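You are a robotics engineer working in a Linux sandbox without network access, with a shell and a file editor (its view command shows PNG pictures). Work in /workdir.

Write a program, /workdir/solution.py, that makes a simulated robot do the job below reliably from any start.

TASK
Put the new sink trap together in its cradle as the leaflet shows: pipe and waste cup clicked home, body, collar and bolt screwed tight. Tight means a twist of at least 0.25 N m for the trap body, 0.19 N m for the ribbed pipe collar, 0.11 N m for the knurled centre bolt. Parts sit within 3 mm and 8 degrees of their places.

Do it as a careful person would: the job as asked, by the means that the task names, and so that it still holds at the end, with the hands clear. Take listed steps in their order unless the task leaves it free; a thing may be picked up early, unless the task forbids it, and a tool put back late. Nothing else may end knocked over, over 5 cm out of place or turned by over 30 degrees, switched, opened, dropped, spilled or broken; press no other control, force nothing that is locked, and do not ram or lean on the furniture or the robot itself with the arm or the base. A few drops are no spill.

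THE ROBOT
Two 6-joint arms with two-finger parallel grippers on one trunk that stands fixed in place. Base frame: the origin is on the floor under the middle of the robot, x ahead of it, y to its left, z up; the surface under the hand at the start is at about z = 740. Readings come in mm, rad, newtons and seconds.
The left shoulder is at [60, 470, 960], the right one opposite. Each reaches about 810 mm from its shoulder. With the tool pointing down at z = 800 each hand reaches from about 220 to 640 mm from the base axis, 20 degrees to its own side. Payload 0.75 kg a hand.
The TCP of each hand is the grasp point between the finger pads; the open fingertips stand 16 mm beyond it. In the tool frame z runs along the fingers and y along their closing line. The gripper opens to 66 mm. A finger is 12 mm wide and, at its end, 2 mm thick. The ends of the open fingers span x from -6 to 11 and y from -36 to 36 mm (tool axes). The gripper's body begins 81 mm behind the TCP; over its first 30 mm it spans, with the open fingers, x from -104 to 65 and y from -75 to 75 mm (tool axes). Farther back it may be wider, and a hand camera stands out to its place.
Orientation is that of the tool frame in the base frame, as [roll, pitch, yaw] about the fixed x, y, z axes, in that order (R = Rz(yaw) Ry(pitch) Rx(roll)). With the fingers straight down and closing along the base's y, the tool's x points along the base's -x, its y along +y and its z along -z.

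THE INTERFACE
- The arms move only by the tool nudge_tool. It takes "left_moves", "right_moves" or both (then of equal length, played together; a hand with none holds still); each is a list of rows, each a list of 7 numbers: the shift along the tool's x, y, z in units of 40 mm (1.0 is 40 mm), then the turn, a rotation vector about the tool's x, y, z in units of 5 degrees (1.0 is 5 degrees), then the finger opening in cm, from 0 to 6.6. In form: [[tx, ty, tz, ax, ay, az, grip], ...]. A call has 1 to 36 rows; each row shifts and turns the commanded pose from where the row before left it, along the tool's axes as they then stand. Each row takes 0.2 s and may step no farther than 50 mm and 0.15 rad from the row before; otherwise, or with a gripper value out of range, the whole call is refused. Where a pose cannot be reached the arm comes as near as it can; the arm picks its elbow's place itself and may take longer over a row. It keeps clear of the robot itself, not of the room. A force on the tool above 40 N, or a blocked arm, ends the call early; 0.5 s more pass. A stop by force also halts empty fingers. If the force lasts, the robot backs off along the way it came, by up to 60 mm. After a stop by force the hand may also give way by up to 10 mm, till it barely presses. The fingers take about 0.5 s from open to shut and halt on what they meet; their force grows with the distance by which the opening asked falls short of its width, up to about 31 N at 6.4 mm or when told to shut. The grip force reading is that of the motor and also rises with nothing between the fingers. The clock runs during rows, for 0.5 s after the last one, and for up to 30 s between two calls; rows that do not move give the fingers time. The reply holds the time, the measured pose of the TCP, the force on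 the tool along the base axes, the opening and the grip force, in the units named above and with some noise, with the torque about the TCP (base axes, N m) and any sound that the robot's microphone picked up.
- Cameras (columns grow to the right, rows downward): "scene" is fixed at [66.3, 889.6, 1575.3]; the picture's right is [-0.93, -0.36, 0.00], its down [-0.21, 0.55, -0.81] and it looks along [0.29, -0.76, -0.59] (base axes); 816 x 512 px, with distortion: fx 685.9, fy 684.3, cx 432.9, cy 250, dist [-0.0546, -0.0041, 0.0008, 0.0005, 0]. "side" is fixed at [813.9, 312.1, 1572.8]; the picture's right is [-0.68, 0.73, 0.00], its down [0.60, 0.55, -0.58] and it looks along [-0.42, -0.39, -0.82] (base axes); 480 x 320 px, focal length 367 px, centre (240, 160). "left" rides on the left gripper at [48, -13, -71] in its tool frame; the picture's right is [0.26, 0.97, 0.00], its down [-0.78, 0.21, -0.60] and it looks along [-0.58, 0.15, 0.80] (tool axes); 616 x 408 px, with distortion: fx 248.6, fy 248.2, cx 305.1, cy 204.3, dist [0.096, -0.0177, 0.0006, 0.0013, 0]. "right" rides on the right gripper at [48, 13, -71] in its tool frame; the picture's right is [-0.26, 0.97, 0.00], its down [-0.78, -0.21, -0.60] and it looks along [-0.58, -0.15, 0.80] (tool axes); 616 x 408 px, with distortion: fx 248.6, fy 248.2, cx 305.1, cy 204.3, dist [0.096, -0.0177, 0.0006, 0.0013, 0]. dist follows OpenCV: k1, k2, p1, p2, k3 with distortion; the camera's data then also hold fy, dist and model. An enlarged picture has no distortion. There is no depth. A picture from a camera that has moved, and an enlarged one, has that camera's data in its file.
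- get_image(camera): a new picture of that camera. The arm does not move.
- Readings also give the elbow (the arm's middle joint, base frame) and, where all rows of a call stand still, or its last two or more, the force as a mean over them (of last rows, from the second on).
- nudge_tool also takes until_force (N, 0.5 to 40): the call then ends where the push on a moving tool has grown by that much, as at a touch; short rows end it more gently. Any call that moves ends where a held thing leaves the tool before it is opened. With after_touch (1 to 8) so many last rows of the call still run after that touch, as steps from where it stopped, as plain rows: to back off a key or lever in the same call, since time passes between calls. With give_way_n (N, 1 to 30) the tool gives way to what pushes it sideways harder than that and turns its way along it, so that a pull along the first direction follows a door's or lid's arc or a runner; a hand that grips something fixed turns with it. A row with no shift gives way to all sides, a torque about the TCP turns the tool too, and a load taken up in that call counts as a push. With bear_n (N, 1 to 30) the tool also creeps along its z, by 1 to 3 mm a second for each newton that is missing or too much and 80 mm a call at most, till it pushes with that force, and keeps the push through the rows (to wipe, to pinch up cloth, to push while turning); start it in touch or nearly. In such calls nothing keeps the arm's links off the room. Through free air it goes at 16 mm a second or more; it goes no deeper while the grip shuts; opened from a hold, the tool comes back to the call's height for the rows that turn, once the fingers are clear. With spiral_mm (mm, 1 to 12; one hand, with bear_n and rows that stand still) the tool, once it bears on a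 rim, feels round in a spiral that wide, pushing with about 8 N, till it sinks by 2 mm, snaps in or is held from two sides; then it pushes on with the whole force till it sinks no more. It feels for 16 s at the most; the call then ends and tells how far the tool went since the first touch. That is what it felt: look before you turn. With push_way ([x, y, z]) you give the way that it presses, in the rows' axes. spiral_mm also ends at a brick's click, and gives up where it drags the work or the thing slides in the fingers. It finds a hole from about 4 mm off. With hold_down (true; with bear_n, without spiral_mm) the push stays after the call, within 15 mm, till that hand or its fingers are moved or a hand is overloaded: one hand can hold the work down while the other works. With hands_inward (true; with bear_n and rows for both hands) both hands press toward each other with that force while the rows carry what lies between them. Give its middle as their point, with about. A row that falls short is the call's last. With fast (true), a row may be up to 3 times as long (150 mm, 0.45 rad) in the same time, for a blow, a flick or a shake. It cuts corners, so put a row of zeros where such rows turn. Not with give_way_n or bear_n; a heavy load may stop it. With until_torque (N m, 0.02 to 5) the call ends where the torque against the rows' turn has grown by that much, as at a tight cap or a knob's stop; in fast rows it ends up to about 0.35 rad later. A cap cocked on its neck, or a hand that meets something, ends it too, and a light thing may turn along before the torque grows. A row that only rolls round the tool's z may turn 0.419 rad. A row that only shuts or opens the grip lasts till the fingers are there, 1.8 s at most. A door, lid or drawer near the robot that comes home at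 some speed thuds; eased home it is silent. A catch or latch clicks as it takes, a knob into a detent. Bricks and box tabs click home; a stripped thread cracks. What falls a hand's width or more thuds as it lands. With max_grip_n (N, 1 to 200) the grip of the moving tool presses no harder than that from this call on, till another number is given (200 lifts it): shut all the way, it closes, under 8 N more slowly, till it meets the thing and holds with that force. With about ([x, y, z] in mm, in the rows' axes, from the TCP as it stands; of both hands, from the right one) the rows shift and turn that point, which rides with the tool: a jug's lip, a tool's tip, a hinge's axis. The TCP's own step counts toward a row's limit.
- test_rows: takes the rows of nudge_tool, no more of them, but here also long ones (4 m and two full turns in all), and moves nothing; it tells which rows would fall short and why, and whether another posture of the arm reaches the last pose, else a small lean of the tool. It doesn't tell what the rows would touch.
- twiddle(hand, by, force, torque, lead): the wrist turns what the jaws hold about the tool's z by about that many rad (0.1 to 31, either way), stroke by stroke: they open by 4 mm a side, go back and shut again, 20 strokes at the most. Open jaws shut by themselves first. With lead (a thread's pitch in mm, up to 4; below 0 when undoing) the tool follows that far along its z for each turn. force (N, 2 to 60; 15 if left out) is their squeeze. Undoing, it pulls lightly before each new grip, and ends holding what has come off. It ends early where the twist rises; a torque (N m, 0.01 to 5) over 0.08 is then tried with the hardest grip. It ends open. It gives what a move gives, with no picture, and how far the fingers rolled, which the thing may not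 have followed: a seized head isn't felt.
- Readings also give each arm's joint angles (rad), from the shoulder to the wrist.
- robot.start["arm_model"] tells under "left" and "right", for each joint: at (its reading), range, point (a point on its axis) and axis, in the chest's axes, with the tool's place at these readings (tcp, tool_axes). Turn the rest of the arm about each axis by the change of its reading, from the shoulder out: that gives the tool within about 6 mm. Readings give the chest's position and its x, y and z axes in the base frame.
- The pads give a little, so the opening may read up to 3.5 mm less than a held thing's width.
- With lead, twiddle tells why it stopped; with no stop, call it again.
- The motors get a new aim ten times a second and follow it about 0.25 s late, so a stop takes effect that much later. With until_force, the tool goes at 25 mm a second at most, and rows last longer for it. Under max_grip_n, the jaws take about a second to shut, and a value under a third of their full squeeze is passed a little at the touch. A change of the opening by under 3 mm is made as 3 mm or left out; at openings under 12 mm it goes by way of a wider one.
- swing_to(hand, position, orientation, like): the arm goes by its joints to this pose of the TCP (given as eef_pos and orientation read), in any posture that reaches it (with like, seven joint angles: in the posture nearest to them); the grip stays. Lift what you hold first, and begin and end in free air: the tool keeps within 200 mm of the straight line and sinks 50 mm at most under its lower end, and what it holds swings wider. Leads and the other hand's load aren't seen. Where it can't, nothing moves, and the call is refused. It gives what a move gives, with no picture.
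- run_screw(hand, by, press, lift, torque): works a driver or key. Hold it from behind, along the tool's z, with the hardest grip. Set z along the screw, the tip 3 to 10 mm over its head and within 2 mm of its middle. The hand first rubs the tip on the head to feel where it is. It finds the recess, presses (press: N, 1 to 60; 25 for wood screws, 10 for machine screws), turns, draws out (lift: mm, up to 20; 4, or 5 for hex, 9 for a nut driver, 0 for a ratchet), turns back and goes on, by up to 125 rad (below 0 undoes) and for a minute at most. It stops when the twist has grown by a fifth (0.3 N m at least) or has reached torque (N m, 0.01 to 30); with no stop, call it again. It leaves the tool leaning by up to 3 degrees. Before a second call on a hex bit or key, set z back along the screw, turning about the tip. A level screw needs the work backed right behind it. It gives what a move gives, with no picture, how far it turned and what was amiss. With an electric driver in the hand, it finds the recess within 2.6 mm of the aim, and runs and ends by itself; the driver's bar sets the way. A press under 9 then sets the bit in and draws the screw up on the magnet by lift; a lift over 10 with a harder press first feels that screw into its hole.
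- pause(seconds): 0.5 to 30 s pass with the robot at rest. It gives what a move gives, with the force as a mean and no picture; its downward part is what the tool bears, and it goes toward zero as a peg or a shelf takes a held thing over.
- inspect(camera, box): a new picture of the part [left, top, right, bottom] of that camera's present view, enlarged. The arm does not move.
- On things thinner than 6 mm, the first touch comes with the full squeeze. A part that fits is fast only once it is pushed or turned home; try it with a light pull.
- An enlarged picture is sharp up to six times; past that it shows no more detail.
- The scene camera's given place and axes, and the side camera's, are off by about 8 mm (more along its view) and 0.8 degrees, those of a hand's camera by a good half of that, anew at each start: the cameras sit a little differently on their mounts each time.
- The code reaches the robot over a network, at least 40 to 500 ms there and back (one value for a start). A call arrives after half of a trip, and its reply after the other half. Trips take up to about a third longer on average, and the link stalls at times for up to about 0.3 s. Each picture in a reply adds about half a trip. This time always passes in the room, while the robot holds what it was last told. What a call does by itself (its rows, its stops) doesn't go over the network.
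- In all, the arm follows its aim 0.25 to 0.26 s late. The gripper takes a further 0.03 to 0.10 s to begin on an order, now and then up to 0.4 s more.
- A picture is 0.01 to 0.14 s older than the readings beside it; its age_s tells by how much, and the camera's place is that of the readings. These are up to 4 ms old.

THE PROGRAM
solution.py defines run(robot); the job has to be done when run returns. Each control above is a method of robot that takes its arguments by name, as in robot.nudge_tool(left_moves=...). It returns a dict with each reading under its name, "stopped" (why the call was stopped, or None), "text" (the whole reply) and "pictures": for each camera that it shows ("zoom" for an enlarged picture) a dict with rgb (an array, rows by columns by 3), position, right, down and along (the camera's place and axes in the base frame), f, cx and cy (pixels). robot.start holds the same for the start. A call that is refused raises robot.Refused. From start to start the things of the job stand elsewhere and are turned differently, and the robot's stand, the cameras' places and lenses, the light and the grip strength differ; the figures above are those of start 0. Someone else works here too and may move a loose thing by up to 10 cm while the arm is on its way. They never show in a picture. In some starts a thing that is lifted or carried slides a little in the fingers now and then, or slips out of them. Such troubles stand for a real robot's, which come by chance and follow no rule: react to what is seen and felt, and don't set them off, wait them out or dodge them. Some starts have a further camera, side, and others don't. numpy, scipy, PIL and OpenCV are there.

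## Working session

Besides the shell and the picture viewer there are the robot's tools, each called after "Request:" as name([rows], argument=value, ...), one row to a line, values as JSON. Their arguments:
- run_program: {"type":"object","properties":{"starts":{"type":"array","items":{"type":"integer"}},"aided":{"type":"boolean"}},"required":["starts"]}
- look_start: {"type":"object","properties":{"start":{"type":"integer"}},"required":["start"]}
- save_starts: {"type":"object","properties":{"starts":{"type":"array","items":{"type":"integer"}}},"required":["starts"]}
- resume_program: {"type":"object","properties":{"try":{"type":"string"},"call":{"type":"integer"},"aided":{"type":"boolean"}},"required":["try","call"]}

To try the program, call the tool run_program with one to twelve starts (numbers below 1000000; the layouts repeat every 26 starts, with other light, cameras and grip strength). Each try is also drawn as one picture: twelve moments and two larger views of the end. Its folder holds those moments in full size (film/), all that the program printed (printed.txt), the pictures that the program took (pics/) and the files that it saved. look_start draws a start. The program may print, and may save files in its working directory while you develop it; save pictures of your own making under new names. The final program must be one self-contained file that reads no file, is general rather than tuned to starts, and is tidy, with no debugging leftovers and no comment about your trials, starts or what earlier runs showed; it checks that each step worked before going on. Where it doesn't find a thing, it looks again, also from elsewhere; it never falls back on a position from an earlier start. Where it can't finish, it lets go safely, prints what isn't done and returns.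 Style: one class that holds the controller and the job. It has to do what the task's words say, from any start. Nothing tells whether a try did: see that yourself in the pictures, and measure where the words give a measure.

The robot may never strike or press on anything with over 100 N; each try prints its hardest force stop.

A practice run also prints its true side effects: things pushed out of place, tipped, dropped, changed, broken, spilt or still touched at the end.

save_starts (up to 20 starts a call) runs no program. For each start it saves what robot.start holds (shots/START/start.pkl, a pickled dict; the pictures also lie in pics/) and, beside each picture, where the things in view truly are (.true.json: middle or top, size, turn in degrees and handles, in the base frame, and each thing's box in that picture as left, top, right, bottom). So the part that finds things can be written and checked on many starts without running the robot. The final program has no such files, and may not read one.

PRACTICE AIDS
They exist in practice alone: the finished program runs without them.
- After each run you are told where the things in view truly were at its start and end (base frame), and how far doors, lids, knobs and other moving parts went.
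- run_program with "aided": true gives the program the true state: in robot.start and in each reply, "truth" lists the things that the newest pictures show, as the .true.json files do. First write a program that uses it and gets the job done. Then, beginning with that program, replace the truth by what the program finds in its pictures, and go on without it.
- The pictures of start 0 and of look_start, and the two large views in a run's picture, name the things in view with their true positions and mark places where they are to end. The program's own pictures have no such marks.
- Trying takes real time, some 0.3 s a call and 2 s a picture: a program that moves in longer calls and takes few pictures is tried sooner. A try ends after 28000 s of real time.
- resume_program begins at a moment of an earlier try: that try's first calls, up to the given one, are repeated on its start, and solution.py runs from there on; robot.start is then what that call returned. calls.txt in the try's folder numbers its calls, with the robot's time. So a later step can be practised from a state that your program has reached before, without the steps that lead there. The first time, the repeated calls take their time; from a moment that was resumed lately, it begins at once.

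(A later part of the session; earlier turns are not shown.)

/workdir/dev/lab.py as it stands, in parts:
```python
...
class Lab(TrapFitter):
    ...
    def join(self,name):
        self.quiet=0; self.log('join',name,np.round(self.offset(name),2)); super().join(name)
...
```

```bash
cd /workdir; sed -n 1060,1160p solution.py; sed -n 1605,1765p solution.py
```

```text
    # -------- moving

    def play(self, hand, aims, **options):
        """Send the motors through these aims. True if nothing stopped them."""
        arm = self.arms[hand]
        stations = [links(arm.aim)[6]]
        for goal in links(aims)[6]:
            change = difference(stations[-1], goal)
            count = int(max(norm(change[:3]) / 45, norm(change[3:]) / 0.14)) + 1
            stations += [moved(stations[-1], change * k / count, stations[-1][:3, 3]) for k in range(1, count + 1)]
        steps = inverse(np.array(stations[:-1])) @ np.array(stations[1:])
        rows = [[*(step[:3, 3] / 40), *(turn_vector(step) / (5 * DEG)), arm.opening / 10] for step in steps]
        for chunk in np.array_split(np.array(rows), -(-len(rows) // 36)):
            self.take_in(self.robot.nudge_tool(**{hand + '_moves': chunk.tolist()}, **options))
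            if self.reply['stopped']:
                arm.aim, arm.sides = arm.q + slack(arm.q, 0), np.zeros(6)
                return False
        arm.aim = aims[-1]
        return True

    def follow(self, hand, path, rest=1, relax=False, **options):
        """Lead the joints through free air along a path, with their sag and friction made up for. Relaxed, they
        then stay where they are; otherwise they go on precisely, but creep."""
        arm = self.arms[hand]
        path = np.concatenate([path] + [path[-1:]] * (rest + 2 * relax))
        sides = []
        for step in np.diff(path, axis=0, prepend=[arm.q]):
            arm.sides = np.clip(arm.sides + step / 0.0005, -1, 1)
            sides.append(arm.sides)
        if relax:
            arm.sides = sides[-1] = np.zeros(6)
        if not self.play(hand, path + slack(path, np.array(sides)), **options):
            return False
        arm.aim = arm.q + slack(arm.q, arm.sides)
        return np.abs(arm.q - path[-1]).max() < 0.1

    def bear(self, hand, tools, presses, **options):
        """Lead the tool through poses while it presses straight down with so many newtons at each."""
        arm, aims, last = self.arms[hand], [], self.arms[hand].q
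        for q, press in zip(self.posture(hand, tools), presses + np.zeros(len(tools))):
            grip = carry(self.tool(hand, q), (3, 0, 8))
            lever = self.joint_leverage(self.frames[hand, 'base'], q + arm.offsets, grip)[2] / 1000
            arm.sides, last = np.clip(arm.sides + (q - last) / 0.002, -1, 1), q
            aims.append(q + slack(q, arm.sides) - press * lever / STIFFNESS)
        return self.play(hand, np.array(aims), **options)

    def glide(self, hand, goal, step=10.0, **options):
        """Go straight to a pose, by so many mm a row."""
        path = self.posture(hand, straight(self.tool(hand), goal, step))
        if leeway(path).min() < -0.12:
            raise Setback('a pose is out of reach')
        return self.follow(hand, path, **options)

    def steer(self, hand, shift, point=(0, 0, 0)):
        """Shift a point that rides with the tool by a little. Small turns reach the motors only coarsely, so the aim
        is merely shifted, by the nudge that does it best with each joint sticking till its friction is overcome."""
        arm, q = self.arms[hand], self.arms[hand].q
        aimed, friction = links(arm.aim)[6], slack(q, 1) - slack(q, 0)
        rates = inverse(self.joint_leverage(np.eye(4), arm.aim, aimed[:3, 3]))[:, :3] @ aimed[:3, :3]
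        effects = self.joint_leverage(self.frames[hand, 'base'], q + arm.offsets, carry(self.tool(hand), point))[:3]
        pulls = arm.sides * friction + NUDGES @ rates.T
        moves = (pulls - np.clip(pulls, -friction, friction)) @ effects.T
        best = (norm(moves - shift) ** 2 + 0.015 * norm(NUDGES) ** 2).argmin()
        if not self.play(hand, postures(aimed @ pose(NUDGES[best]))[None]):
            raise Setback('the hand was held up')
        step = arm.q - q
        arm.sides = np.where(np.abs(step) > 0.0015, np.sign(step), np.clip((pulls[best] - step) / friction, -1, 1))

    def settle(self, hand, goal, within=1.2):
        """Close in on a pose till the tool is there within so many mm; whether it came that near, or nearly."""
        for _ in range(9):
            miss = goal[:3, 3] - self.tool(hand)[:3, 3]
            if norm(miss) < within:
                break
            self.steer(hand, 0.8 * miss / max(1, norm(miss) / 3))
        return norm(goal[:3, 3] - self.tool(hand)[:3, 3]) < 2 * within

    def lower(self, hand, point, goal, gate):
        """Bring a point that rides with the tool down to a goal in short steps, pressing lightly at the most. It waits
        to be lined up before it passes the gate, a height above the goal. Returns how far off it ended."""
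        pressed, miss = 0.0, carry(self.tool(hand), point) - goal
        for count in range(30):
            lined_up = norm(miss[:2]) < 0.45 + 0.02 * count or miss[2] < gate - 1
            if pressed > 7 or (lined_up and abs(miss[2]) < 0.6) or (gate > 0 and miss[2] < 0):
                break
            if miss[2] > gate + 2 or not lined_up:
                down = np.clip(0.6 * (miss[2] - gate - min(gate + 0.3, 1.2)), -0.8 * (gate == 0), 3)
            else:
                down = min(miss[2] * 0.8, 1.5 if miss[2] > gate - 3 else 4)
            self.steer(hand, np.r_[-0.8 * miss[:2] / max(1, norm(miss[:2]) / 2), -down], point)
            height, miss = miss[2], carry(self.tool(hand), point) - goal
            pressed = max(0.0, pressed + down - (height - miss[2]))
        return norm(miss)

    def set_fingers(self, hand, opening, force=200):
        arm = self.arms[hand]
        arm.opening = float(np.clip(opening, 0, OPEN))
        self.play(hand, arm.aim[None], max_grip_n=force)

    # -------- keeping clear
        return best

    # -------- handling

    def check(self, camera, name):
        """Whether a close picture shows a part about where it is believed to be."""
        return self.see(self.look(camera, self.corners(name)), name)

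    def look_at_trap(self, camera, name):
        """A close picture of a part at the trap, from which the trap is placed anew."""
        points = np.r_[self.corners('trap'), self.corners(name)]
        view = self.look(camera, points[points[:, 2] > self.where(name)[2, 3] - 90], 16)
        self.loosen_board(0.3)
        self.loosen('trap', (0.3, 0.3, 0.05), 0.15)
        if not self.see(view, 'trap'):
            doubt = self.doubt.copy()
            self.loosen_board(4)
            self.loosen('trap', (0, 0, 2), 0)
            if not self.see(view, 'trap', 0.6):
                self.doubt = doubt
        return view

    def check_at_trap(self, camera, name):
        return self.see(self.look_at_trap(camera, name), name)

    def close_on(self, hand, name, width=None):
        """Grip a part, gently at first if the other hand holds the work, and check that it is between the fingers."""
        width = width or PARTS[name].width
        if self.arms[OTHER[hand]].opening == 0:
            self.set_fingers(hand, 0, 5)
        self.set_fingers(hand, 0)
        if name == 'washer':
            self.set_fingers(hand, 0, SOFT_GRIP)
        if not max(width - 4, 1) < self.arms[hand].gap < width + (2 if name in BY_THE_WALL else 4):
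            raise Setback(f'the fingers did not close on the {name}')

    def release(self, hand):
        """Note that a hand no longer holds its part."""
        arm = self.arms[hand]
        name, at = arm.held, self.where(arm.held)
        arm.held, self.solids[name] = None, SHAPES[name]
        self.assume(name, at, freedom(1.5, 3, 2 * (name == 'body')))

    def open_from(self, hand, name):
        """Ease off and let go of a part."""
        arm = self.arms[hand]
        if arm.held:
            self.release(hand)
        self.bear(hand, self.tool(hand)[None], 0)
        self.set_fingers(hand, 13 if name in BY_THE_WALL else self.opening(name))
        arm.aim = arm.q + slack(arm.q, arm.sides)

    def withdraw(self, hand):
        self.glide(hand, self.stand_off(self.tool(hand)), relax=True)

    def rise_of_trap(self, camera):
        """How far a camera shows the trap to have come up out of its cradle."""
        standing, doubt = self.frames['trap'], self.doubt.copy()
        guesses = [(shifted(standing, height * Z), freedom((1, 1, 2.5), 1), 0.003 * height) for height in (0, 6, 12)]
        self.best_guess('trap', [self.look(camera, self.corners('trap'))], guesses, 1)
        found, self.frames['trap'], self.doubt = self.frames['trap'], standing, doubt
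        return found[2, 3] - standing[2, 3]

    def work_loose(self, hand, name):
        """Ease a gripped part a little way off the trap; a ring is turned level meanwhile, as it wedges when askew.
        If the trap comes up too, it is lowered again and the part is let go."""
        start, levelling = self.tool(hand), swing(self.where(name)[:3, 2], Z) * (name in BY_THE_WALL)
        tools = shifted(np.array([turned(start, share * levelling, carry(start, (3, 0, 16)))
                                  for share in (1, 0.6, 0.3, 0)]), 12 * Z)
        costs = self.awkwardness(hand, tools[:-1], PARTS[name].width, self.obstacles(), -2)
        self.glide(hand, tools[np.append(np.isfinite(costs), True).argmax()], 3, rest=2)
        if self.rise_of_trap(hand) > 2:
            self.glide(hand, start, 3, rest=2)
            self.open_from(hand, name)
            self.withdraw(hand)
            raise Setback(f'the {name} is wedged on the trap')

    def take(self, name, plan):
        """Pick a part up as planned, unless a close look shows that it lies otherwise than was planned for."""
        hand, grip, arm = plan.hand, plan.grip, self.arms[plan.hand]
        arm.opening = self.opening(name)
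        self.travel(hand, self.stand_off(self.frames[name] @ grip), rest=2)
        self.loosen(name, (2, 2, 0.5), 1 if lean(self.frames[name]) < 2 * DEG else 5, 3 * (name == 'body'))
        for share in (0.35, 0):
            if not self.check(hand, name):
                raise Setback(f'the {name} is not where it was')
            if np.isinf(self.taking_costs(hand, name, grip[None], self.obstacles([name]), plan.leniency)[0]):
                return
            self.glide(hand, self.stand_off(self.frames[name] @ grip, share), 8, rest=2)
        if not self.settle(hand, self.frames[name] @ grip):
            raise Setback(f'the fingers did not get round the {name}')
        self.close_on(hand, name, plan.width)
        self.assume(name, inverse(self.tool(hand)) @ self.frames[name], freedom(1.5, 4, 3 * (name == 'body')))
        arm.held, arm.width = name, plan.width
        if name == 'washer':
            self.solids[name] = placed(SHAPES[name], inverse(self.frames[name]) @ SQUASHED @ self.frames[name])
        if self.offset(name)[1] < 30:
            self.work_loose(hand, name)
        self.glide(hand, shifted(self.tool(hand), 30 * Z))
        if not self.check(hand, name):
            raise Setback(f'the {name} did not come up')

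    def placing(self, hand, name, at=None):
        """The turn about its own axis with which the held part is best brought to a pose or onto the trap, and what
        speaks against it."""
        at, rise = self.drop_off(name) if at is None else (at, 30)
        spins = spun(Z, np.r_[0, 3, -3] * DEG if name == 'body' else AZIMUTHS)
        grips = spins @ inverse(self.frames[name])
        costs = self.handling_costs(hand, name, at, grips, self.obstacles(), rise, leniency=3)
        best = 0 if name == 'body' and np.isfinite(costs[0]) else costs.argmin()
        return Record(spin=spins[best], cost=costs[best])

    def put_down(self, hand, name, planned=None):
        """Set the held part down on the board, in the pose planned for it or in the one that suits best."""
        at = planned
        if at is None or not np.isfinite(self.placing(hand, name, at).cost):
            at = min(self.stops(name), key=lambda stop: self.placing(hand, name, stop).cost, default=None)
        if at is None or not np.isfinite(self.placing(hand, name, at).cost):
            raise Setback(f'there is no place for the {name}')
        at = at @ self.placing(hand, name, at).spin
        self.travel(hand, shifted(at, 25 * Z) @ inverse(self.frames[name]), rest=2)
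        self.loosen(name, 0.5, 2, 1 * (name == 'body'))
        self.see(self.look(hand), 'board')
        if not self.check(hand, name):
            raise Setback(f'the {name} has left the hand')
        self.glide(hand, shifted(at, 7 * Z) @ inverse(self.frames[name]), 5)
        foot = self.where(name)[:3, 3] - (self.corners(name)[:, 2].min() - BOARD_Z + 1) * Z
        self.lower(hand, self.frames[name][:3, 3], foot, 20)
        self.open_from(hand, name)
        self.withdraw(hand)
        if not self.check(hand, name):
            raise Setback(f'the {name} did not stay where it was put')

    def fetch(self, name, aside=False):
        """Get a part into a hand so that it can be fitted, or only set it aside."""
        stop = None
        for _ in range(10):
            hand = self.holder(name)
            if hand and not aside and stop is None and np.isfinite(self.placing(hand, name).cost):
                return
            if hand:
                self.put_down(hand, name, stop)
                if aside:
                    return
            if name not in self.frames:
                raise Setback(f'the {name} is not to be found')
            plan = self.plan(name, aside)
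            if plan.cost > HARD and not aside and self.unblock(name, plan.cost):
                continue
            for leniency in (2, 3.5):
                plan = plan if np.isfinite(plan.cost) else self.makeshift(name, leniency)
            if not np.isfinite(plan.cost):
                raise Setback(f'there is no way to take the {name}')
            stop = plan.stop
            self.failed_grips.append((name, plan.hand, plan.grip[:3, 2]))
            self.take(name, plan)
            self.failed_grips.pop()
        raise Setback(f'the {name} could not be taken')

    def set_aside(self, name):
        self.persist(lambda: self.fetch(name, aside=True), name)
```

```bash
cd /workdir; sed -n 1765,2121p solution.py; cat dev/logged.py dev/res.py
```

```text
        self.persist(lambda: self.fetch(name, aside=True), name)

    def unblock(self, name, cost):
        """Set aside a neighbour that makes a part hard to handle, if there is one."""
        places = np.array([self.where(thing)[:2, 3] for thing in (name, 'trap')])
        for other in self.things(but=[name, 'trap']):
            if (norm(self.where(other)[:2, 3] - places).min() < 130
                    and self.plan(name, ignored=[other]).cost < cost - 2 * DETOUR
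                    and self.plan(other, aside=True).cost < cost):
                self.set_aside(other)
                return True
        return False

    def clear_the_way(self):
        """While the trap is still low, set aside what the spout would hit and what would be hard to get at later."""
        for name in list(PARTS)[2:]:
            if name in self.frames:
                corners = carry(inverse(self.frames['trap']), self.corners(name))
                hit = ((norm(corners[:, :2]) < 74) & (corners[:, 2] > 55)).any()
                cost = np.inf if hit else self.plan(name, ignored=parts_before(name), ahead=True).cost
                if cost > HARD and self.plan(name, aside=True).cost < cost - DETOUR:
                    self.set_aside(name)

    # -------- fitting

    def offset(self, name):
        """How high a part's foot is on the trap's axis, how far beside it, and how much the part leans."""
        local = inverse(self.frames['trap']) @ self.where(name)
        return local[2, 3], norm(local[:2, 3]), lean(local)

    def engaged(self, name):
        """Whether a part is so far on its way that it only needs pushing or turning."""
        (height, beside, tilt), part = self.offset(name), PARTS[name]
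        if name in ('seal', 'washer') and height + SHAPES[name][0].radius * np.sin(tilt) > part.entry:
            return False
        return beside < 6 and tilt < 25 * DEG and part.seat - 4 < height < part.entry + 12

    def seated(self, name):
        height, beside, tilt = self.offset(name)
        return abs(height - PARTS[name].seat) < 1.3 and beside < 2.5 and tilt < 2.5 * DEG

    def approach(self, hand, name, tools):
        """Bring a hand to the first of the poses it will work in at the trap, and the other to watch from the side."""
        self.travel(hand, tools[0], rest=2, relax=True)
        busy = [solid for q in self.posture(hand, np.array(tools)) for solid in self.arm_solids(hand, q, OPEN)]
        self.face(OTHER[hand], self.on_axis(name, PARTS[name].drop)[:3, 3], 260, 17 * DEG, busy, make_way=False)

    def hold_cup(self, hand, hold):
        """Grip the cup from the side."""
        def tool():
            return self.on_axis(None, STEADYING) @ hold

        self.arms[hand].opening = OPEN
        self.travel(hand, self.backed(tool(), 55), rest=2)
        for back in (25, 0):
            self.look_at_trap(hand, 'trap')
            self.glide(hand, self.backed(tool(), back), 8, rest=2)
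        self.settle(hand, tool())
        self.close_on(hand, 'cup')
        self.follow(hand, self.arms[hand].q[None], rest=0, relax=True)

    def check_beside(self, hand, name):
        """Check a part at the trap with the other hand's camera, else with the hand's own."""
        return any(self.check_at_trap(camera, name) for camera in (OTHER[hand], hand))

    def insert(self, hand, name):
        """Line the held part up over the trap, lower it in and let go."""
        part, watcher = PARTS[name], OTHER[hand]
        spin = self.placing(hand, name).spin

        def tool_at(height):
            return self.on_axis(name, height) @ spin @ inverse(self.frames[name])

        def lower_to(height, gate):
            foot = (SQUASHED @ self.frames[name] if name == 'washer' else self.frames[name])[:3, 3]
            return self.lower(hand, foot, self.on_axis(name, height)[:3, 3], gate)

        self.approach(hand, name, [tool_at(part.entry + 24), tool_at(part.drop), self.stand_off(tool_at(part.entry))])
        for attempt in range(4):
            self.loosen(name, 1, 3, 2 * (name == 'body'))
            if not any([self.check_at_trap(camera, name) for camera in (hand, watcher)]):
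                raise Setback(f'the {name} has left the hand')
            self.glide(hand, tool_at(part.entry + (4 if attempt else 8)), 5, rest=2)
            self.loosen(name, 0.2, 0.3)
            self.check_beside(hand, name)
            if name in BY_THE_WALL:
                # The fingertips have to stay above the rim, or they would push it over as they open.
                tips = carry(inverse(self.frames[name]), [(-2, 0, 16), (8, 0, 16)])[:, 2].min()
                if lower_to(part.entry + 1.2 - tips, 0) < 1.3 + 0.5 * attempt:
                    break
            else:
                height = max(part.drop, part.entry - 6)
                lower_to(height, part.entry - height)
                self.loosen(name, 0.7, 2)
                if self.check_beside(hand, name) and np.less(self.offset(name)[:2], (part.entry - 1.5, 3)).all():
                    lower_to(part.drop, COLLAR_LIP - part.drop if name == 'collar' else 99)
                    break
            self.glide(hand, shifted(self.tool(hand), 3 * Z), 5, rest=2)
        else:
            raise Setback(f'the {name} does not go in')
        self.open_from(hand, name)
        self.withdraw(hand)
        self.confirm(hand, name, part.rest)

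    def confirm(self, hand, name, expected):
        if not (self.find_on_trap(name, (OTHER[hand], hand), expected) and self.engaged(name)):
            raise Setback(f'the {name} is not on its way to its seat')

    def find_on_trap(self, name, cameras, expected, least=0.45):
        """Whether a part is to be seen on the trap, at the height expected or at any other, or askew."""
        part, spin = PARTS[name], 3 * (name == 'body')
        yaw = spun(Z, heading(self.where(name)[:3, 0]) - heading(self.on_axis(name, 0)[:3, 0]))
        self.assume(name, self.on_axis(name, expected) @ yaw, freedom((0.7, 0.7, 1), 1, spin))
        views = [self.look_at_trap(camera, name) for camera in cameras]

        def guesses():
            loose = freedom((1, 1, 3.5), 6, 2 * spin)
            yield self.on_axis(name, expected) @ yaw, 0.4 * loose, 0.01
            for height in np.arange(part.seat, part.entry + 4, 7):
                yield self.on_axis(name, height) @ yaw, loose, 0.03
            askew = [self.on_axis(None, height) @ attitudes(SHAPES[name][0], 12, 58)
                     for height in np.arange(part.entry, part.seat - 14, -3.5)[:9]]
            finds = scan(SHAPES[name][:1], views, np.concatenate(askew), 20)
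            for _, at, _ in sorted(finds, key=lambda find: -find[0])[:24]:
                yield at, freedom(3, 8), 0.05

        self.best_guess(name, views, guesses(), part.clear - 0.03)
        return any([self.see(view, name, least) for view in views])

    def tamp(self, name, wider):
        """Push a part that hangs askew down to its seat with both fingertips, opened wider than usual by so much.
        The gasket can only catch on the cup's flat rim, and is pinched into line with the cup instead."""
        part, top, up = PARTS[name], SHAPES[name][0].corners[:, 1].max(), self.where(name)[:3, 2]
        pinch, gap = name == 'gasket', min(TAMPING[name] + wider, OPEN)
        tips = np.array([3, 0, 10] if pinch else [8, 0, 16])
        poses = spun(Z, AZIMUTHS) @ tool_axes(0, np.arange(10, 56, 5)[:, None] * DEG) @ pose(-tips)

        def ends():
            heights = self.offset(name)[0] + top + 15, part.seat + (0 if pinch else top + 1)
            return [self.on_axis(None, height) for height in heights]

        high, low = ends()
        costs = np.array([sum(self.awkwardness(hand, at @ poses, min(gap + 6, OPEN), self.obstacles([name]), -2)
                              for at in (high, low)) for hand in HANDS])
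        costs += 12 * ((low @ poses)[..., :3, 1] @ unit(np.cross(Z, up))) ** 2
        if not np.isfinite(costs.min()):
            raise Setback(f'there is no room to work on the {name}')
        side, *index = np.unravel_index(costs.argmin(), costs.shape)
        hand, tool = HANDS[side], poses[tuple(index)]
        self.arms[hand].opening = gap
        self.approach(hand, name, [shifted(high @ tool, 15 * Z), low @ tool, self.stand_off(high @ tool)])
        self.check_at_trap(hand, name)
        high, low = ends()
        self.glide(hand, high @ tool, 5, rest=2)
        self.lower(hand, tips, low[:3, 3], high[2, 3] - low[2, 3] - 8)
        if pinch:
            self.set_fingers(hand, 0, 8)
            self.set_fingers(hand, OPEN)
        self.glide(hand, high @ tool, 5)
        self.withdraw(hand)
        self.confirm(hand, name, part.seat)

    def press(self, hand, name):
        """Push a gripped part down, a little harder each time, till all has clicked home that should have."""
        goal, force = shifted(self.tool(hand), -1.5 * Z), 2
        while self.clicks < clicks_due(name) and force < 26:
            force += 2
            self.bear(hand, np.array([goal, goal]), force)
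        if force > 2:
            self.bear(hand, np.array([goal, goal]), np.array([force / 2, 1]))
        return self.clicks >= clicks_due(name)

    def stroke(self, hand, name, angle, enough, careful):
        """Turn a gripped part clockwise by an angle; whether two readings in a row showed enough twist on the way."""
        part, start, at = PARTS[name], self.tool(hand), self.on_axis(name, self.offset(name)[0])
        done, twists = 0.0, [0.0, 0.0]
        self.bear(hand, start[None], 4)
        while (done < angle - 1e-6 or twists[-1] > enough) and np.mean(twists[-2:]) <= enough:
            step = (1 if twists[-1] > enough else 3 if twists[-1] > 0.08 else 7.5) * DEG if careful else angle - done
            angles = -np.linspace(done, done + step, int(step / (6 * DEG)) + 2)[1:]
            path = [shifted(turned(start, a * at[:3, 2], at[:3, 3]), part.pitch * a / (2 * np.pi) * Z) for a in angles]
            if not self.bear(hand, np.array(path), 4):
                raise Setback(f'the hand was held up while turning the {name}')
            done += step
            torque = self.reply[hand + '_ft_torque'][2]
            twists.append(torque - np.median(self.idle_torques))
            if twists[-1] < 0.06:
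                self.idle_torques.append(torque)
        change = turn_vector(self.tool(hand) @ inverse(start))[2]
        self.frames[name] = self.frames[name] @ pose(part.pitch * change / (2 * np.pi) * Z, turn(change * Z))
        self.loosen(name, 0.15, 0.2, 2 * (name == 'body'))
        return np.mean(twists[-2:]) > enough

    def screw(self, hand, name, grips, twist):
        """Screw a part down, stroke by stroke; whether it came to a twist. It stops if a click comes undone, and
        gives a part that hangs above its thread only one stroke, to shake it down."""
        part, angle, clicks = PARTS[name], (len(grips) - 1) * AZIMUTHS[1], self.clicks
        for count in range(int(1.6 * (self.offset(name)[0] - part.seat) / part.pitch * 2 * np.pi / angle) + 8):
            left = self.offset(name)[0] - part.seat - part.pitch * angle / (2 * np.pi)
            tight = self.stroke(hand, name, angle, with_surplus(twist), careful=left < 0.4 + 0.27 * part.pitch)
            if tight or self.clicks < clicks or self.offset(name)[0] > part.rest + 4:
                return tight
            self.open_from(hand, name)
            tools = self.on_axis(None, self.offset(name)[0]) @ grips[::-1]
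            self.follow(hand, self.posture(hand, tools), rest=2)
            if count % 3 == 1:
                self.loosen(name, (0.2, 0.2, 0.6), 0.3)
                if not self.check_beside(hand, name):
                    raise Setback(f'the {name} is not on its thread')
            if self.arms[OTHER[hand]].opening == 0:
                self.settle(hand, self.on_axis(None, self.offset(name)[0]) @ grips[0], 0.8)
            self.close_on(hand, name)
        return False

    def fasten(self, name, twist, steady=False):
        """Take a part that rests on the trap, and click it home or screw it down to a twist, if need be with the cup
        held steady."""
        plans = [self.sweep(hand, name, hold) for hand in HANDS
                 for hold in (self.cup_holds(OTHER[hand]) if steady else [None])]
        plan = min(plans, key=lambda plan: plan.cost, default=Record(cost=np.inf))
        if not np.isfinite(plan.cost):
            raise Setback(f'there is no room to work on the {name}')
        hand, other, grips, at = plan.hand, OTHER[plan.hand], plan.grips, self.on_axis(None, self.offset(name)[0])
        self.arms[hand].opening = self.opening(name)
        if steady:
            self.hold_cup(other, plan.hold.pose)
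            self.travel(hand, self.stand_off(at @ grips[0]), make_way=False, rest=2)
        else:
            self.approach(hand, name, np.r_[self.stand_off(at @ grips[[0, -1]]), at @ grips[::3]])
        self.check_at_trap(hand, name)
        tool = self.on_axis(None, self.offset(name)[0]) @ grips[0]
        self.glide(hand, tool, 8, rest=2)
        self.settle(hand, tool, 0.8 if steady else 1.2)
        self.close_on(hand, name)
        tight = name in CLICKED or self.screw(hand, name, grips, twist)
        if steady:
            self.set_fingers(other, OPEN)
        home = name in ('body', 'collar') or self.press(hand, name)
        self.open_from(hand, name)
        self.withdraw(hand)
        if steady:
            self.glide(other, self.backed(self.tool(other), 55), relax=True)
        self.confirm(hand, name, PARTS[name].seat)
        if not (tight and home):
            raise Setback(f'the {name} did not become fast')

    def join(self, name):
        """Make a part that sits in its place a piece of the trap."""
        if not self.seated(name):
            raise Setback(f'the {name} is not in its place')
        yaw = heading((inverse(self.frames['trap']) @ self.frames.pop(name))[:3, 0])
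        self.solids['trap'] = self.solids['trap'] + placed(SHAPES[name], pose(PARTS[name].seat * Z, turn(yaw * Z)))
        self.done.append(name)
        self.clicks = min(self.clicks, clicks_due(name))

    def install(self, name):
        """Do whatever is still to be done about a part."""
        if name not in self.frames or self.holder(name) or not self.engaged(name):
            self.fetch(name)
            self.insert(self.holder(name), name)
        if name in TAMPING:
            for wider in (0, 1.5, -1):
                if not self.seated(name):
                    self.tamp(name, wider)
        else:
            if name == 'bolt':
                self.fasten(name, SNUG)
            self.fasten(name, PARTS[name].twist, steady=name == 'bolt')
        self.join(name)

    # -------- setbacks, and the job as a whole

    def back_off(self, hand):
        """Let go of what a hand doesn't carry, and draw it back from whatever it is close to."""
        arm = self.arms[hand]
        if arm.held and arm.gap < max(arm.width - 8, 1):
            self.release(hand)
        if not arm.held and arm.opening == 0:
            self.bear(hand, self.tool(hand)[None], 0)
            self.set_fingers(hand, arm.gap + 12)
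        if self.room(hand, arm.q[None]).min() < 15:
            tool = self.tool(hand)
            self.glide(hand, shifted(tool, 35 * Z) if arm.held else self.stand_off(tool), relax=True)

    def regain(self, hand, name):
        """Place a part anew that may have slid or pivoted in the fingers; if that isn't plain to see, lay it down."""
        held, pads, down = self.frames[name], np.array([3, 0, PARTS[name].depth]), -self.tool(hand)[2, :3]
        loose = inverse(leverage(held, pads)) @ np.diag((3, 0.7, 3, 2 * DEG, 6 * DEG, 3 * DEG))
        guesses = [(shifted(turned(held, angle * DEG * Y, pads), slide * down), loose, 0.001 * abs(angle))
                   for angle in (0, 14, -14, 28, -28, 42, -42) for slide in (0, 7)]
        view = self.look(hand, self.corners(name), 20)
        if self.best_guess(name, [view], guesses, PARTS[name].clear) > 0.48 and self.see(view, name):
            return
        self.assume(name, held, freedom(4, 10))
        for stop in sorted(self.stops(name), key=lambda stop: self.placing(hand, name, stop).cost)[:3]:
            above = shifted(stop, 15 * Z) @ self.placing(hand, name, stop).spin
            if self.reach(hand, above @ inverse(self.frames[name])):
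                self.open_from(hand, name)
                self.withdraw(hand)
                return

    def locate(self, name):
        """See where a part is after a setback: in a hand, on the trap or anywhere else. Whether it was found."""
        if self.holder(name):
            self.regain(self.holder(name), name)
        if self.holder(name):
            return True
        if name in self.frames and parts_before(name) == self.done and self.offset(name)[1] < 60:
            last = self.frames[name]
            for hand, steepness in zip(HANDS, (20, 35)):
                self.face(hand, self.on_axis(name, PARTS[name].drop)[:3, 3], 260, steepness * DEG)
            if self.find_on_trap(name, HANDS, PARTS[name].rest, PARTS[name].clear - 0.08):
                return True
            self.frames[name] = last
        self.find(name)
        return name in self.frames

    def persist(self, step, name=None):
        """Take a step, with a part if one is named, and try again from wherever a setback leaves things."""
        for attempt in range(12 if name else 2):
            try:
                if attempt:
                    for hand in HANDS:
                        self.back_off(hand)
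                    if name and not self.locate(name):
                        break
                return step()
            except (Setback, self.robot.Refused) as setback:
                print(f'Setback: {setback}.')
        raise Setback(f'the {name or "board"} could not be dealt with')

    def stand_down(self):
        """Put down what is held, and take the hands clear."""
        for hand, arm in self.arms.items():
            try:
                self.back_off(hand)
                if arm.held:
                    self.put_down(hand, arm.held)
                self.travel(hand, PARKED[hand], relax=True)
            except (Setback, self.robot.Refused) as setback:
                print(f'The {hand} hand is not parked: {setback}.')

    def work(self):
        try:
            self.persist(self.take_stock)
            self.clear_the_way()
            for name in PARTS:
                self.persist(lambda: self.install(name), name)
        except (Setback, self.robot.Refused) as setback:
            print(f'Giving up: {setback}.')
        self.stand_down()
        missing = [name for name in PARTS if name not in self.done]
        print('Not done: ' + ', '.join(missing) + '.' if missing else 'The trap is put together.')


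def run(robot):
    TrapFitter(robot).work()
import sys; sys.path.insert(0,'/workdir/dev')
from res import *
def run(robot): whole(robot)
"""Resume helper: picks the saved state whose joint readings match robot.start."""
from lab import *
def pick(robot,pattern):
    best=None
    for f in glob.glob('/workdir/runs/'+pattern):
        d=pickle.load(open(f,'rb')); r=d['reply']
        e=sum(np.abs(np.array(r[h+'_eef_pos'])-robot.start[h+'_eef_pos']).sum() for h in HANDS)+abs(r['t']-robot.start['t'])*.01
        if best is None or e<best[0]: best=e,f
    print('resume',best); return best[1]
def logged(L,job):
    out=sys.stdout; sys.stdout=open('log.txt','w'); t=time.process_time()
    try: job(L)
    except Setback as e: L.log('SETBACK',e); print('SETBACK',e)
    finally: sys.stdout.close(); sys.stdout=out
    lines=open('log.txt').read().split('\n')
    print(len(L.done),'done;',' '.join(l[:60] for l in lines if l.startswith(('Setback','SETBACK','Giving','The left','The right')))[:500],'cpu %d'%(time.process_time()-t))
def go(robot,pattern,job): logged(Lab.resume(robot,pick(robot,pattern)),job)
def whole(robot): logged(Lab(robot),Lab.work)
def rest(L):
    for name in PARTS:
        if name not in L.done: L.persist(lambda:L.install(name),name)
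    L.stand_down()
```

```bash
cd /workdir; cat runs/087_start304/printed.txt; ls runs/087_start304/film; python - <<'E'
import glob,os,json
for s in (304,300):
    d=f'runs/087_start{s}'
    calls=[l.split() for l in open(d+'/calls.txt')]
    pics=sorted(glob.glob(d+'/pics/*.png'))
    print(s,len(calls),' '.join(os.path.basename(p)[:-4].replace('_zoom','z').replace('_left','L').replace('_right','R').replace('_scene','S').replace('_side','D') for p in pics))
E
cat dev/sheet.py; cat runs/087_start304/pics/003_zoom.json
```

```text
Setback: the body is not where it was.
Setback: the washer did not come up.
Setback: the arm was stopped on its way.
The trap is put together.
00_0s.png
01_33s.png
02_103s.png
03_151s.png
04_218s.png
05_303s.png
06_420s.png
07_583s.png
08_814s.png
09_958s.png
10_1123s.png
11_1300s.png
304 873 000L 000R 000S 000D 003z 005z 006L 009z 011z 014z 015L 017z 020z 022z 023R 026z 028z 031z 032R 034z 037z 039z 048z 053z 054z 056z 065z 066z 069z 071z 074z 076z 081z 087z 088z 090z 103z 108z 109z 113z 129z 151z 173z 207z 220z 221z 224z 226z 230z 233z 234z 236z 251z 258z 259z 263z 274z 275z 278z 280z 285z 290z 293z 295z 300z 303z 304z 306z 317z 318z 321z 323z 329z 332z 333z 335z 347z 361z 362z 365z 380z 400z 420z 467z 475z 476z 479z 481z 485z 488z 489z 491z 506z 508z 509z 511z 525z 530z 531z 534z 549z 550z 554z 556z 560z 563z 564z 566z 577z 578z 580z 583z 587z 594z 596z 598z 602z 606z 607z 609z 622z 631z 632z 634z 636z 640z 644z 645z 647z 659z 663z 664z 668z 683z 703z 722z 742z 761z 781z 813z 867z 868z 870z 872z 877z 894z 895z 897z 899z 903z 908z 909z 911z 919z 926z 927z
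300 989 000L 000R 000S 000D 003z 005z 006L 009z 011z 014z 015L 017z 020z 022z 023R 026z 028z 031z 032R 034z 037z 039z 042z 045z 048z 050z 055z 059z 060z 063z 080z 081z 084z 086z 092z 099z 100z 1010z 1011z 1013z 1015z 1020z 1023z 1024z 1026z 1038z 103z 1044z 1045z 109z 114z 115z 122z 139z 160z 181z 227z 239z 240z 242z 244z 253z 258z 259z 261z 271z 277z 278z 283z 299z 300z 302z 304z 309z 314z 315z 317z 334z 335z 339z 340z 342z 344z 353z 356z 359z 360z 362z 372z 373z 375z 377z 382z 385z 386z 388z 401z 417z 418z 421z 437z 456z 476z 523z 531z 532z 534z 536z 541z 546z 547z 549z 554z 556z 557z 559z 573z 579z 580z 585z 597z 598z 600z 602z 607z 615z 616z 618z 621z 623z 626z 629z 631z 636z 639z 640z 642z 654z 655z 657z 666z 667z 670z 672z 677z 681z 682z 684z 698z 708z 709z 713z 720z 721z 724z 737z 738z 740z 742z 746z 749z 751z 753z 773z 777z 778z 781z 797z 817z 837z 856z 875z 895z 939z 975z 976z 978z 980z 986z
import sys,cv2,numpy as np
def sheet(files,out,cols=3,w=616):
    ims=[cv2.imread(f) if isinstance(f,str) else f for f in files]
    ims=[cv2.resize(i,(w,int(i.shape[0]*w/i.shape[1])),interpolation=cv2.INTER_AREA) for i in ims]
    h=max(i.shape[0] for i in ims); rows=(len(ims)+cols-1)//cols
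    W=np.zeros((rows*h,cols*w,3),np.uint8)
    for k,i in enumerate(ims):
        if isinstance(files[k],str): cv2.putText(i,files[k].split('/')[-1][:-4],(4,14),0,.5,(0,255,255),1)
        W[k//cols*h:k//cols*h+i.shape[0],k%cols*w:k%cols*w+w]=i
    cv2.imwrite(out,W)
if __name__=='__main__': sheet(sys.argv[4:],sys.argv[1],int(sys.argv[2]),int(sys.argv[3]))
{"position": [237.5, 274.3, 1149.8], "right": [0.5268, 0.8494, -0.0309], "down": [0.5948, -0.3424, 0.7273], "along": [0.6072, -0.4016, -0.6857], "f": 611.3, "cx": 362.8, "cy": 481.0, "age_s": 0.115}
```

```bash
cd /workdir; d=runs/087_start304/pics; python dev/sheet.py /tmp/s304.jpg 5 300 $(for n in 275 278 280 285 290 293 295 300 303 304 306 317 318 321 323; do echo $d/${n}_zoom.png; done); d=runs/087_start300/pics;  python dev/sheet.py /tmp/s300.jpg 5 300 $(for n in 334 335 339 340 342 344 353 356 359 360 362 372 373 375 377; do echo $d/${n}_zoom.png; done)
```

```text
(no output)
```

View /tmp/s304.jpg

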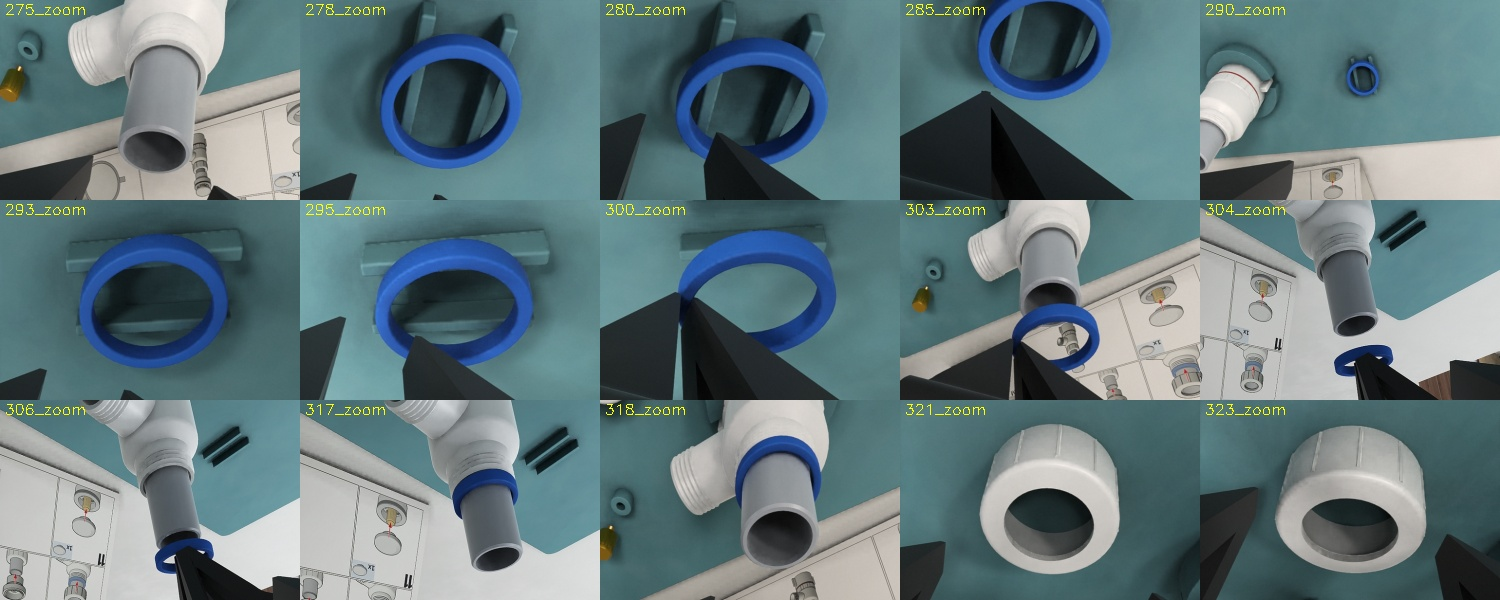

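View /tmp/s300.jpg

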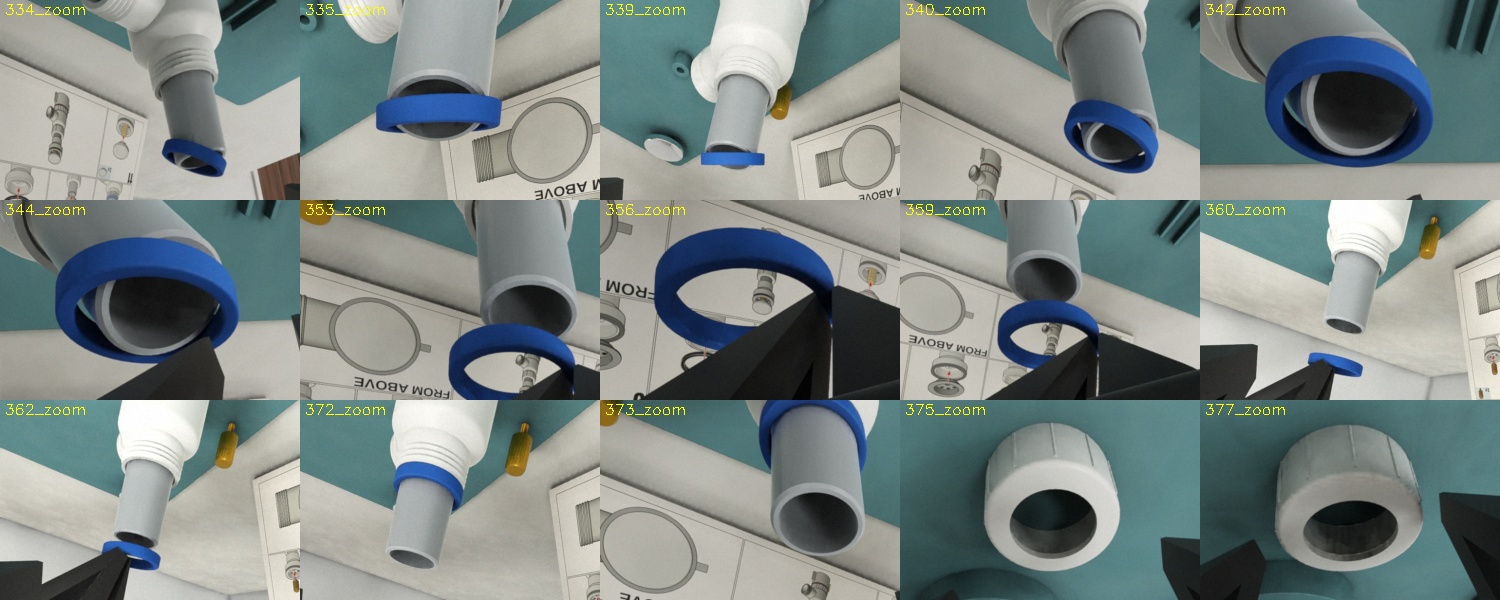

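```bash
cd /workdir; d=runs/087_start304/pics; python dev/sheet.py /tmp/s304.jpg 8 200 $(for n in 329 332 333 335 347 361 362 365 475 476 479 481 485 488 489 491 506 508 509 511 525 530 531 534 549 550 554 556 560 563 564 566 577 578 580 583 587 594 596 598 602 606 607 609 622 631 632 634 636 640 644 645 647 659 663 664 668 867 868 870 872 877 894 895 897 899 903 908 909 911 919 926; do echo $d/${n}_zoom.png; done); d=runs/087_start300/pics;  python dev/sheet.py /tmp/s300.jpg 8 200 $(for n in 382 385 386 388 401 417 418 421 531 532 534 536 541 546 547 549 554 556 557 559 573 579 580 585 597 598 600 602 607 615 616 618 621 623 626 629 631 636 639 640 642 654 655 657 666 667 670 672; do echo $d/${n}_zoom.png; done)
```

```text
(no output)
```

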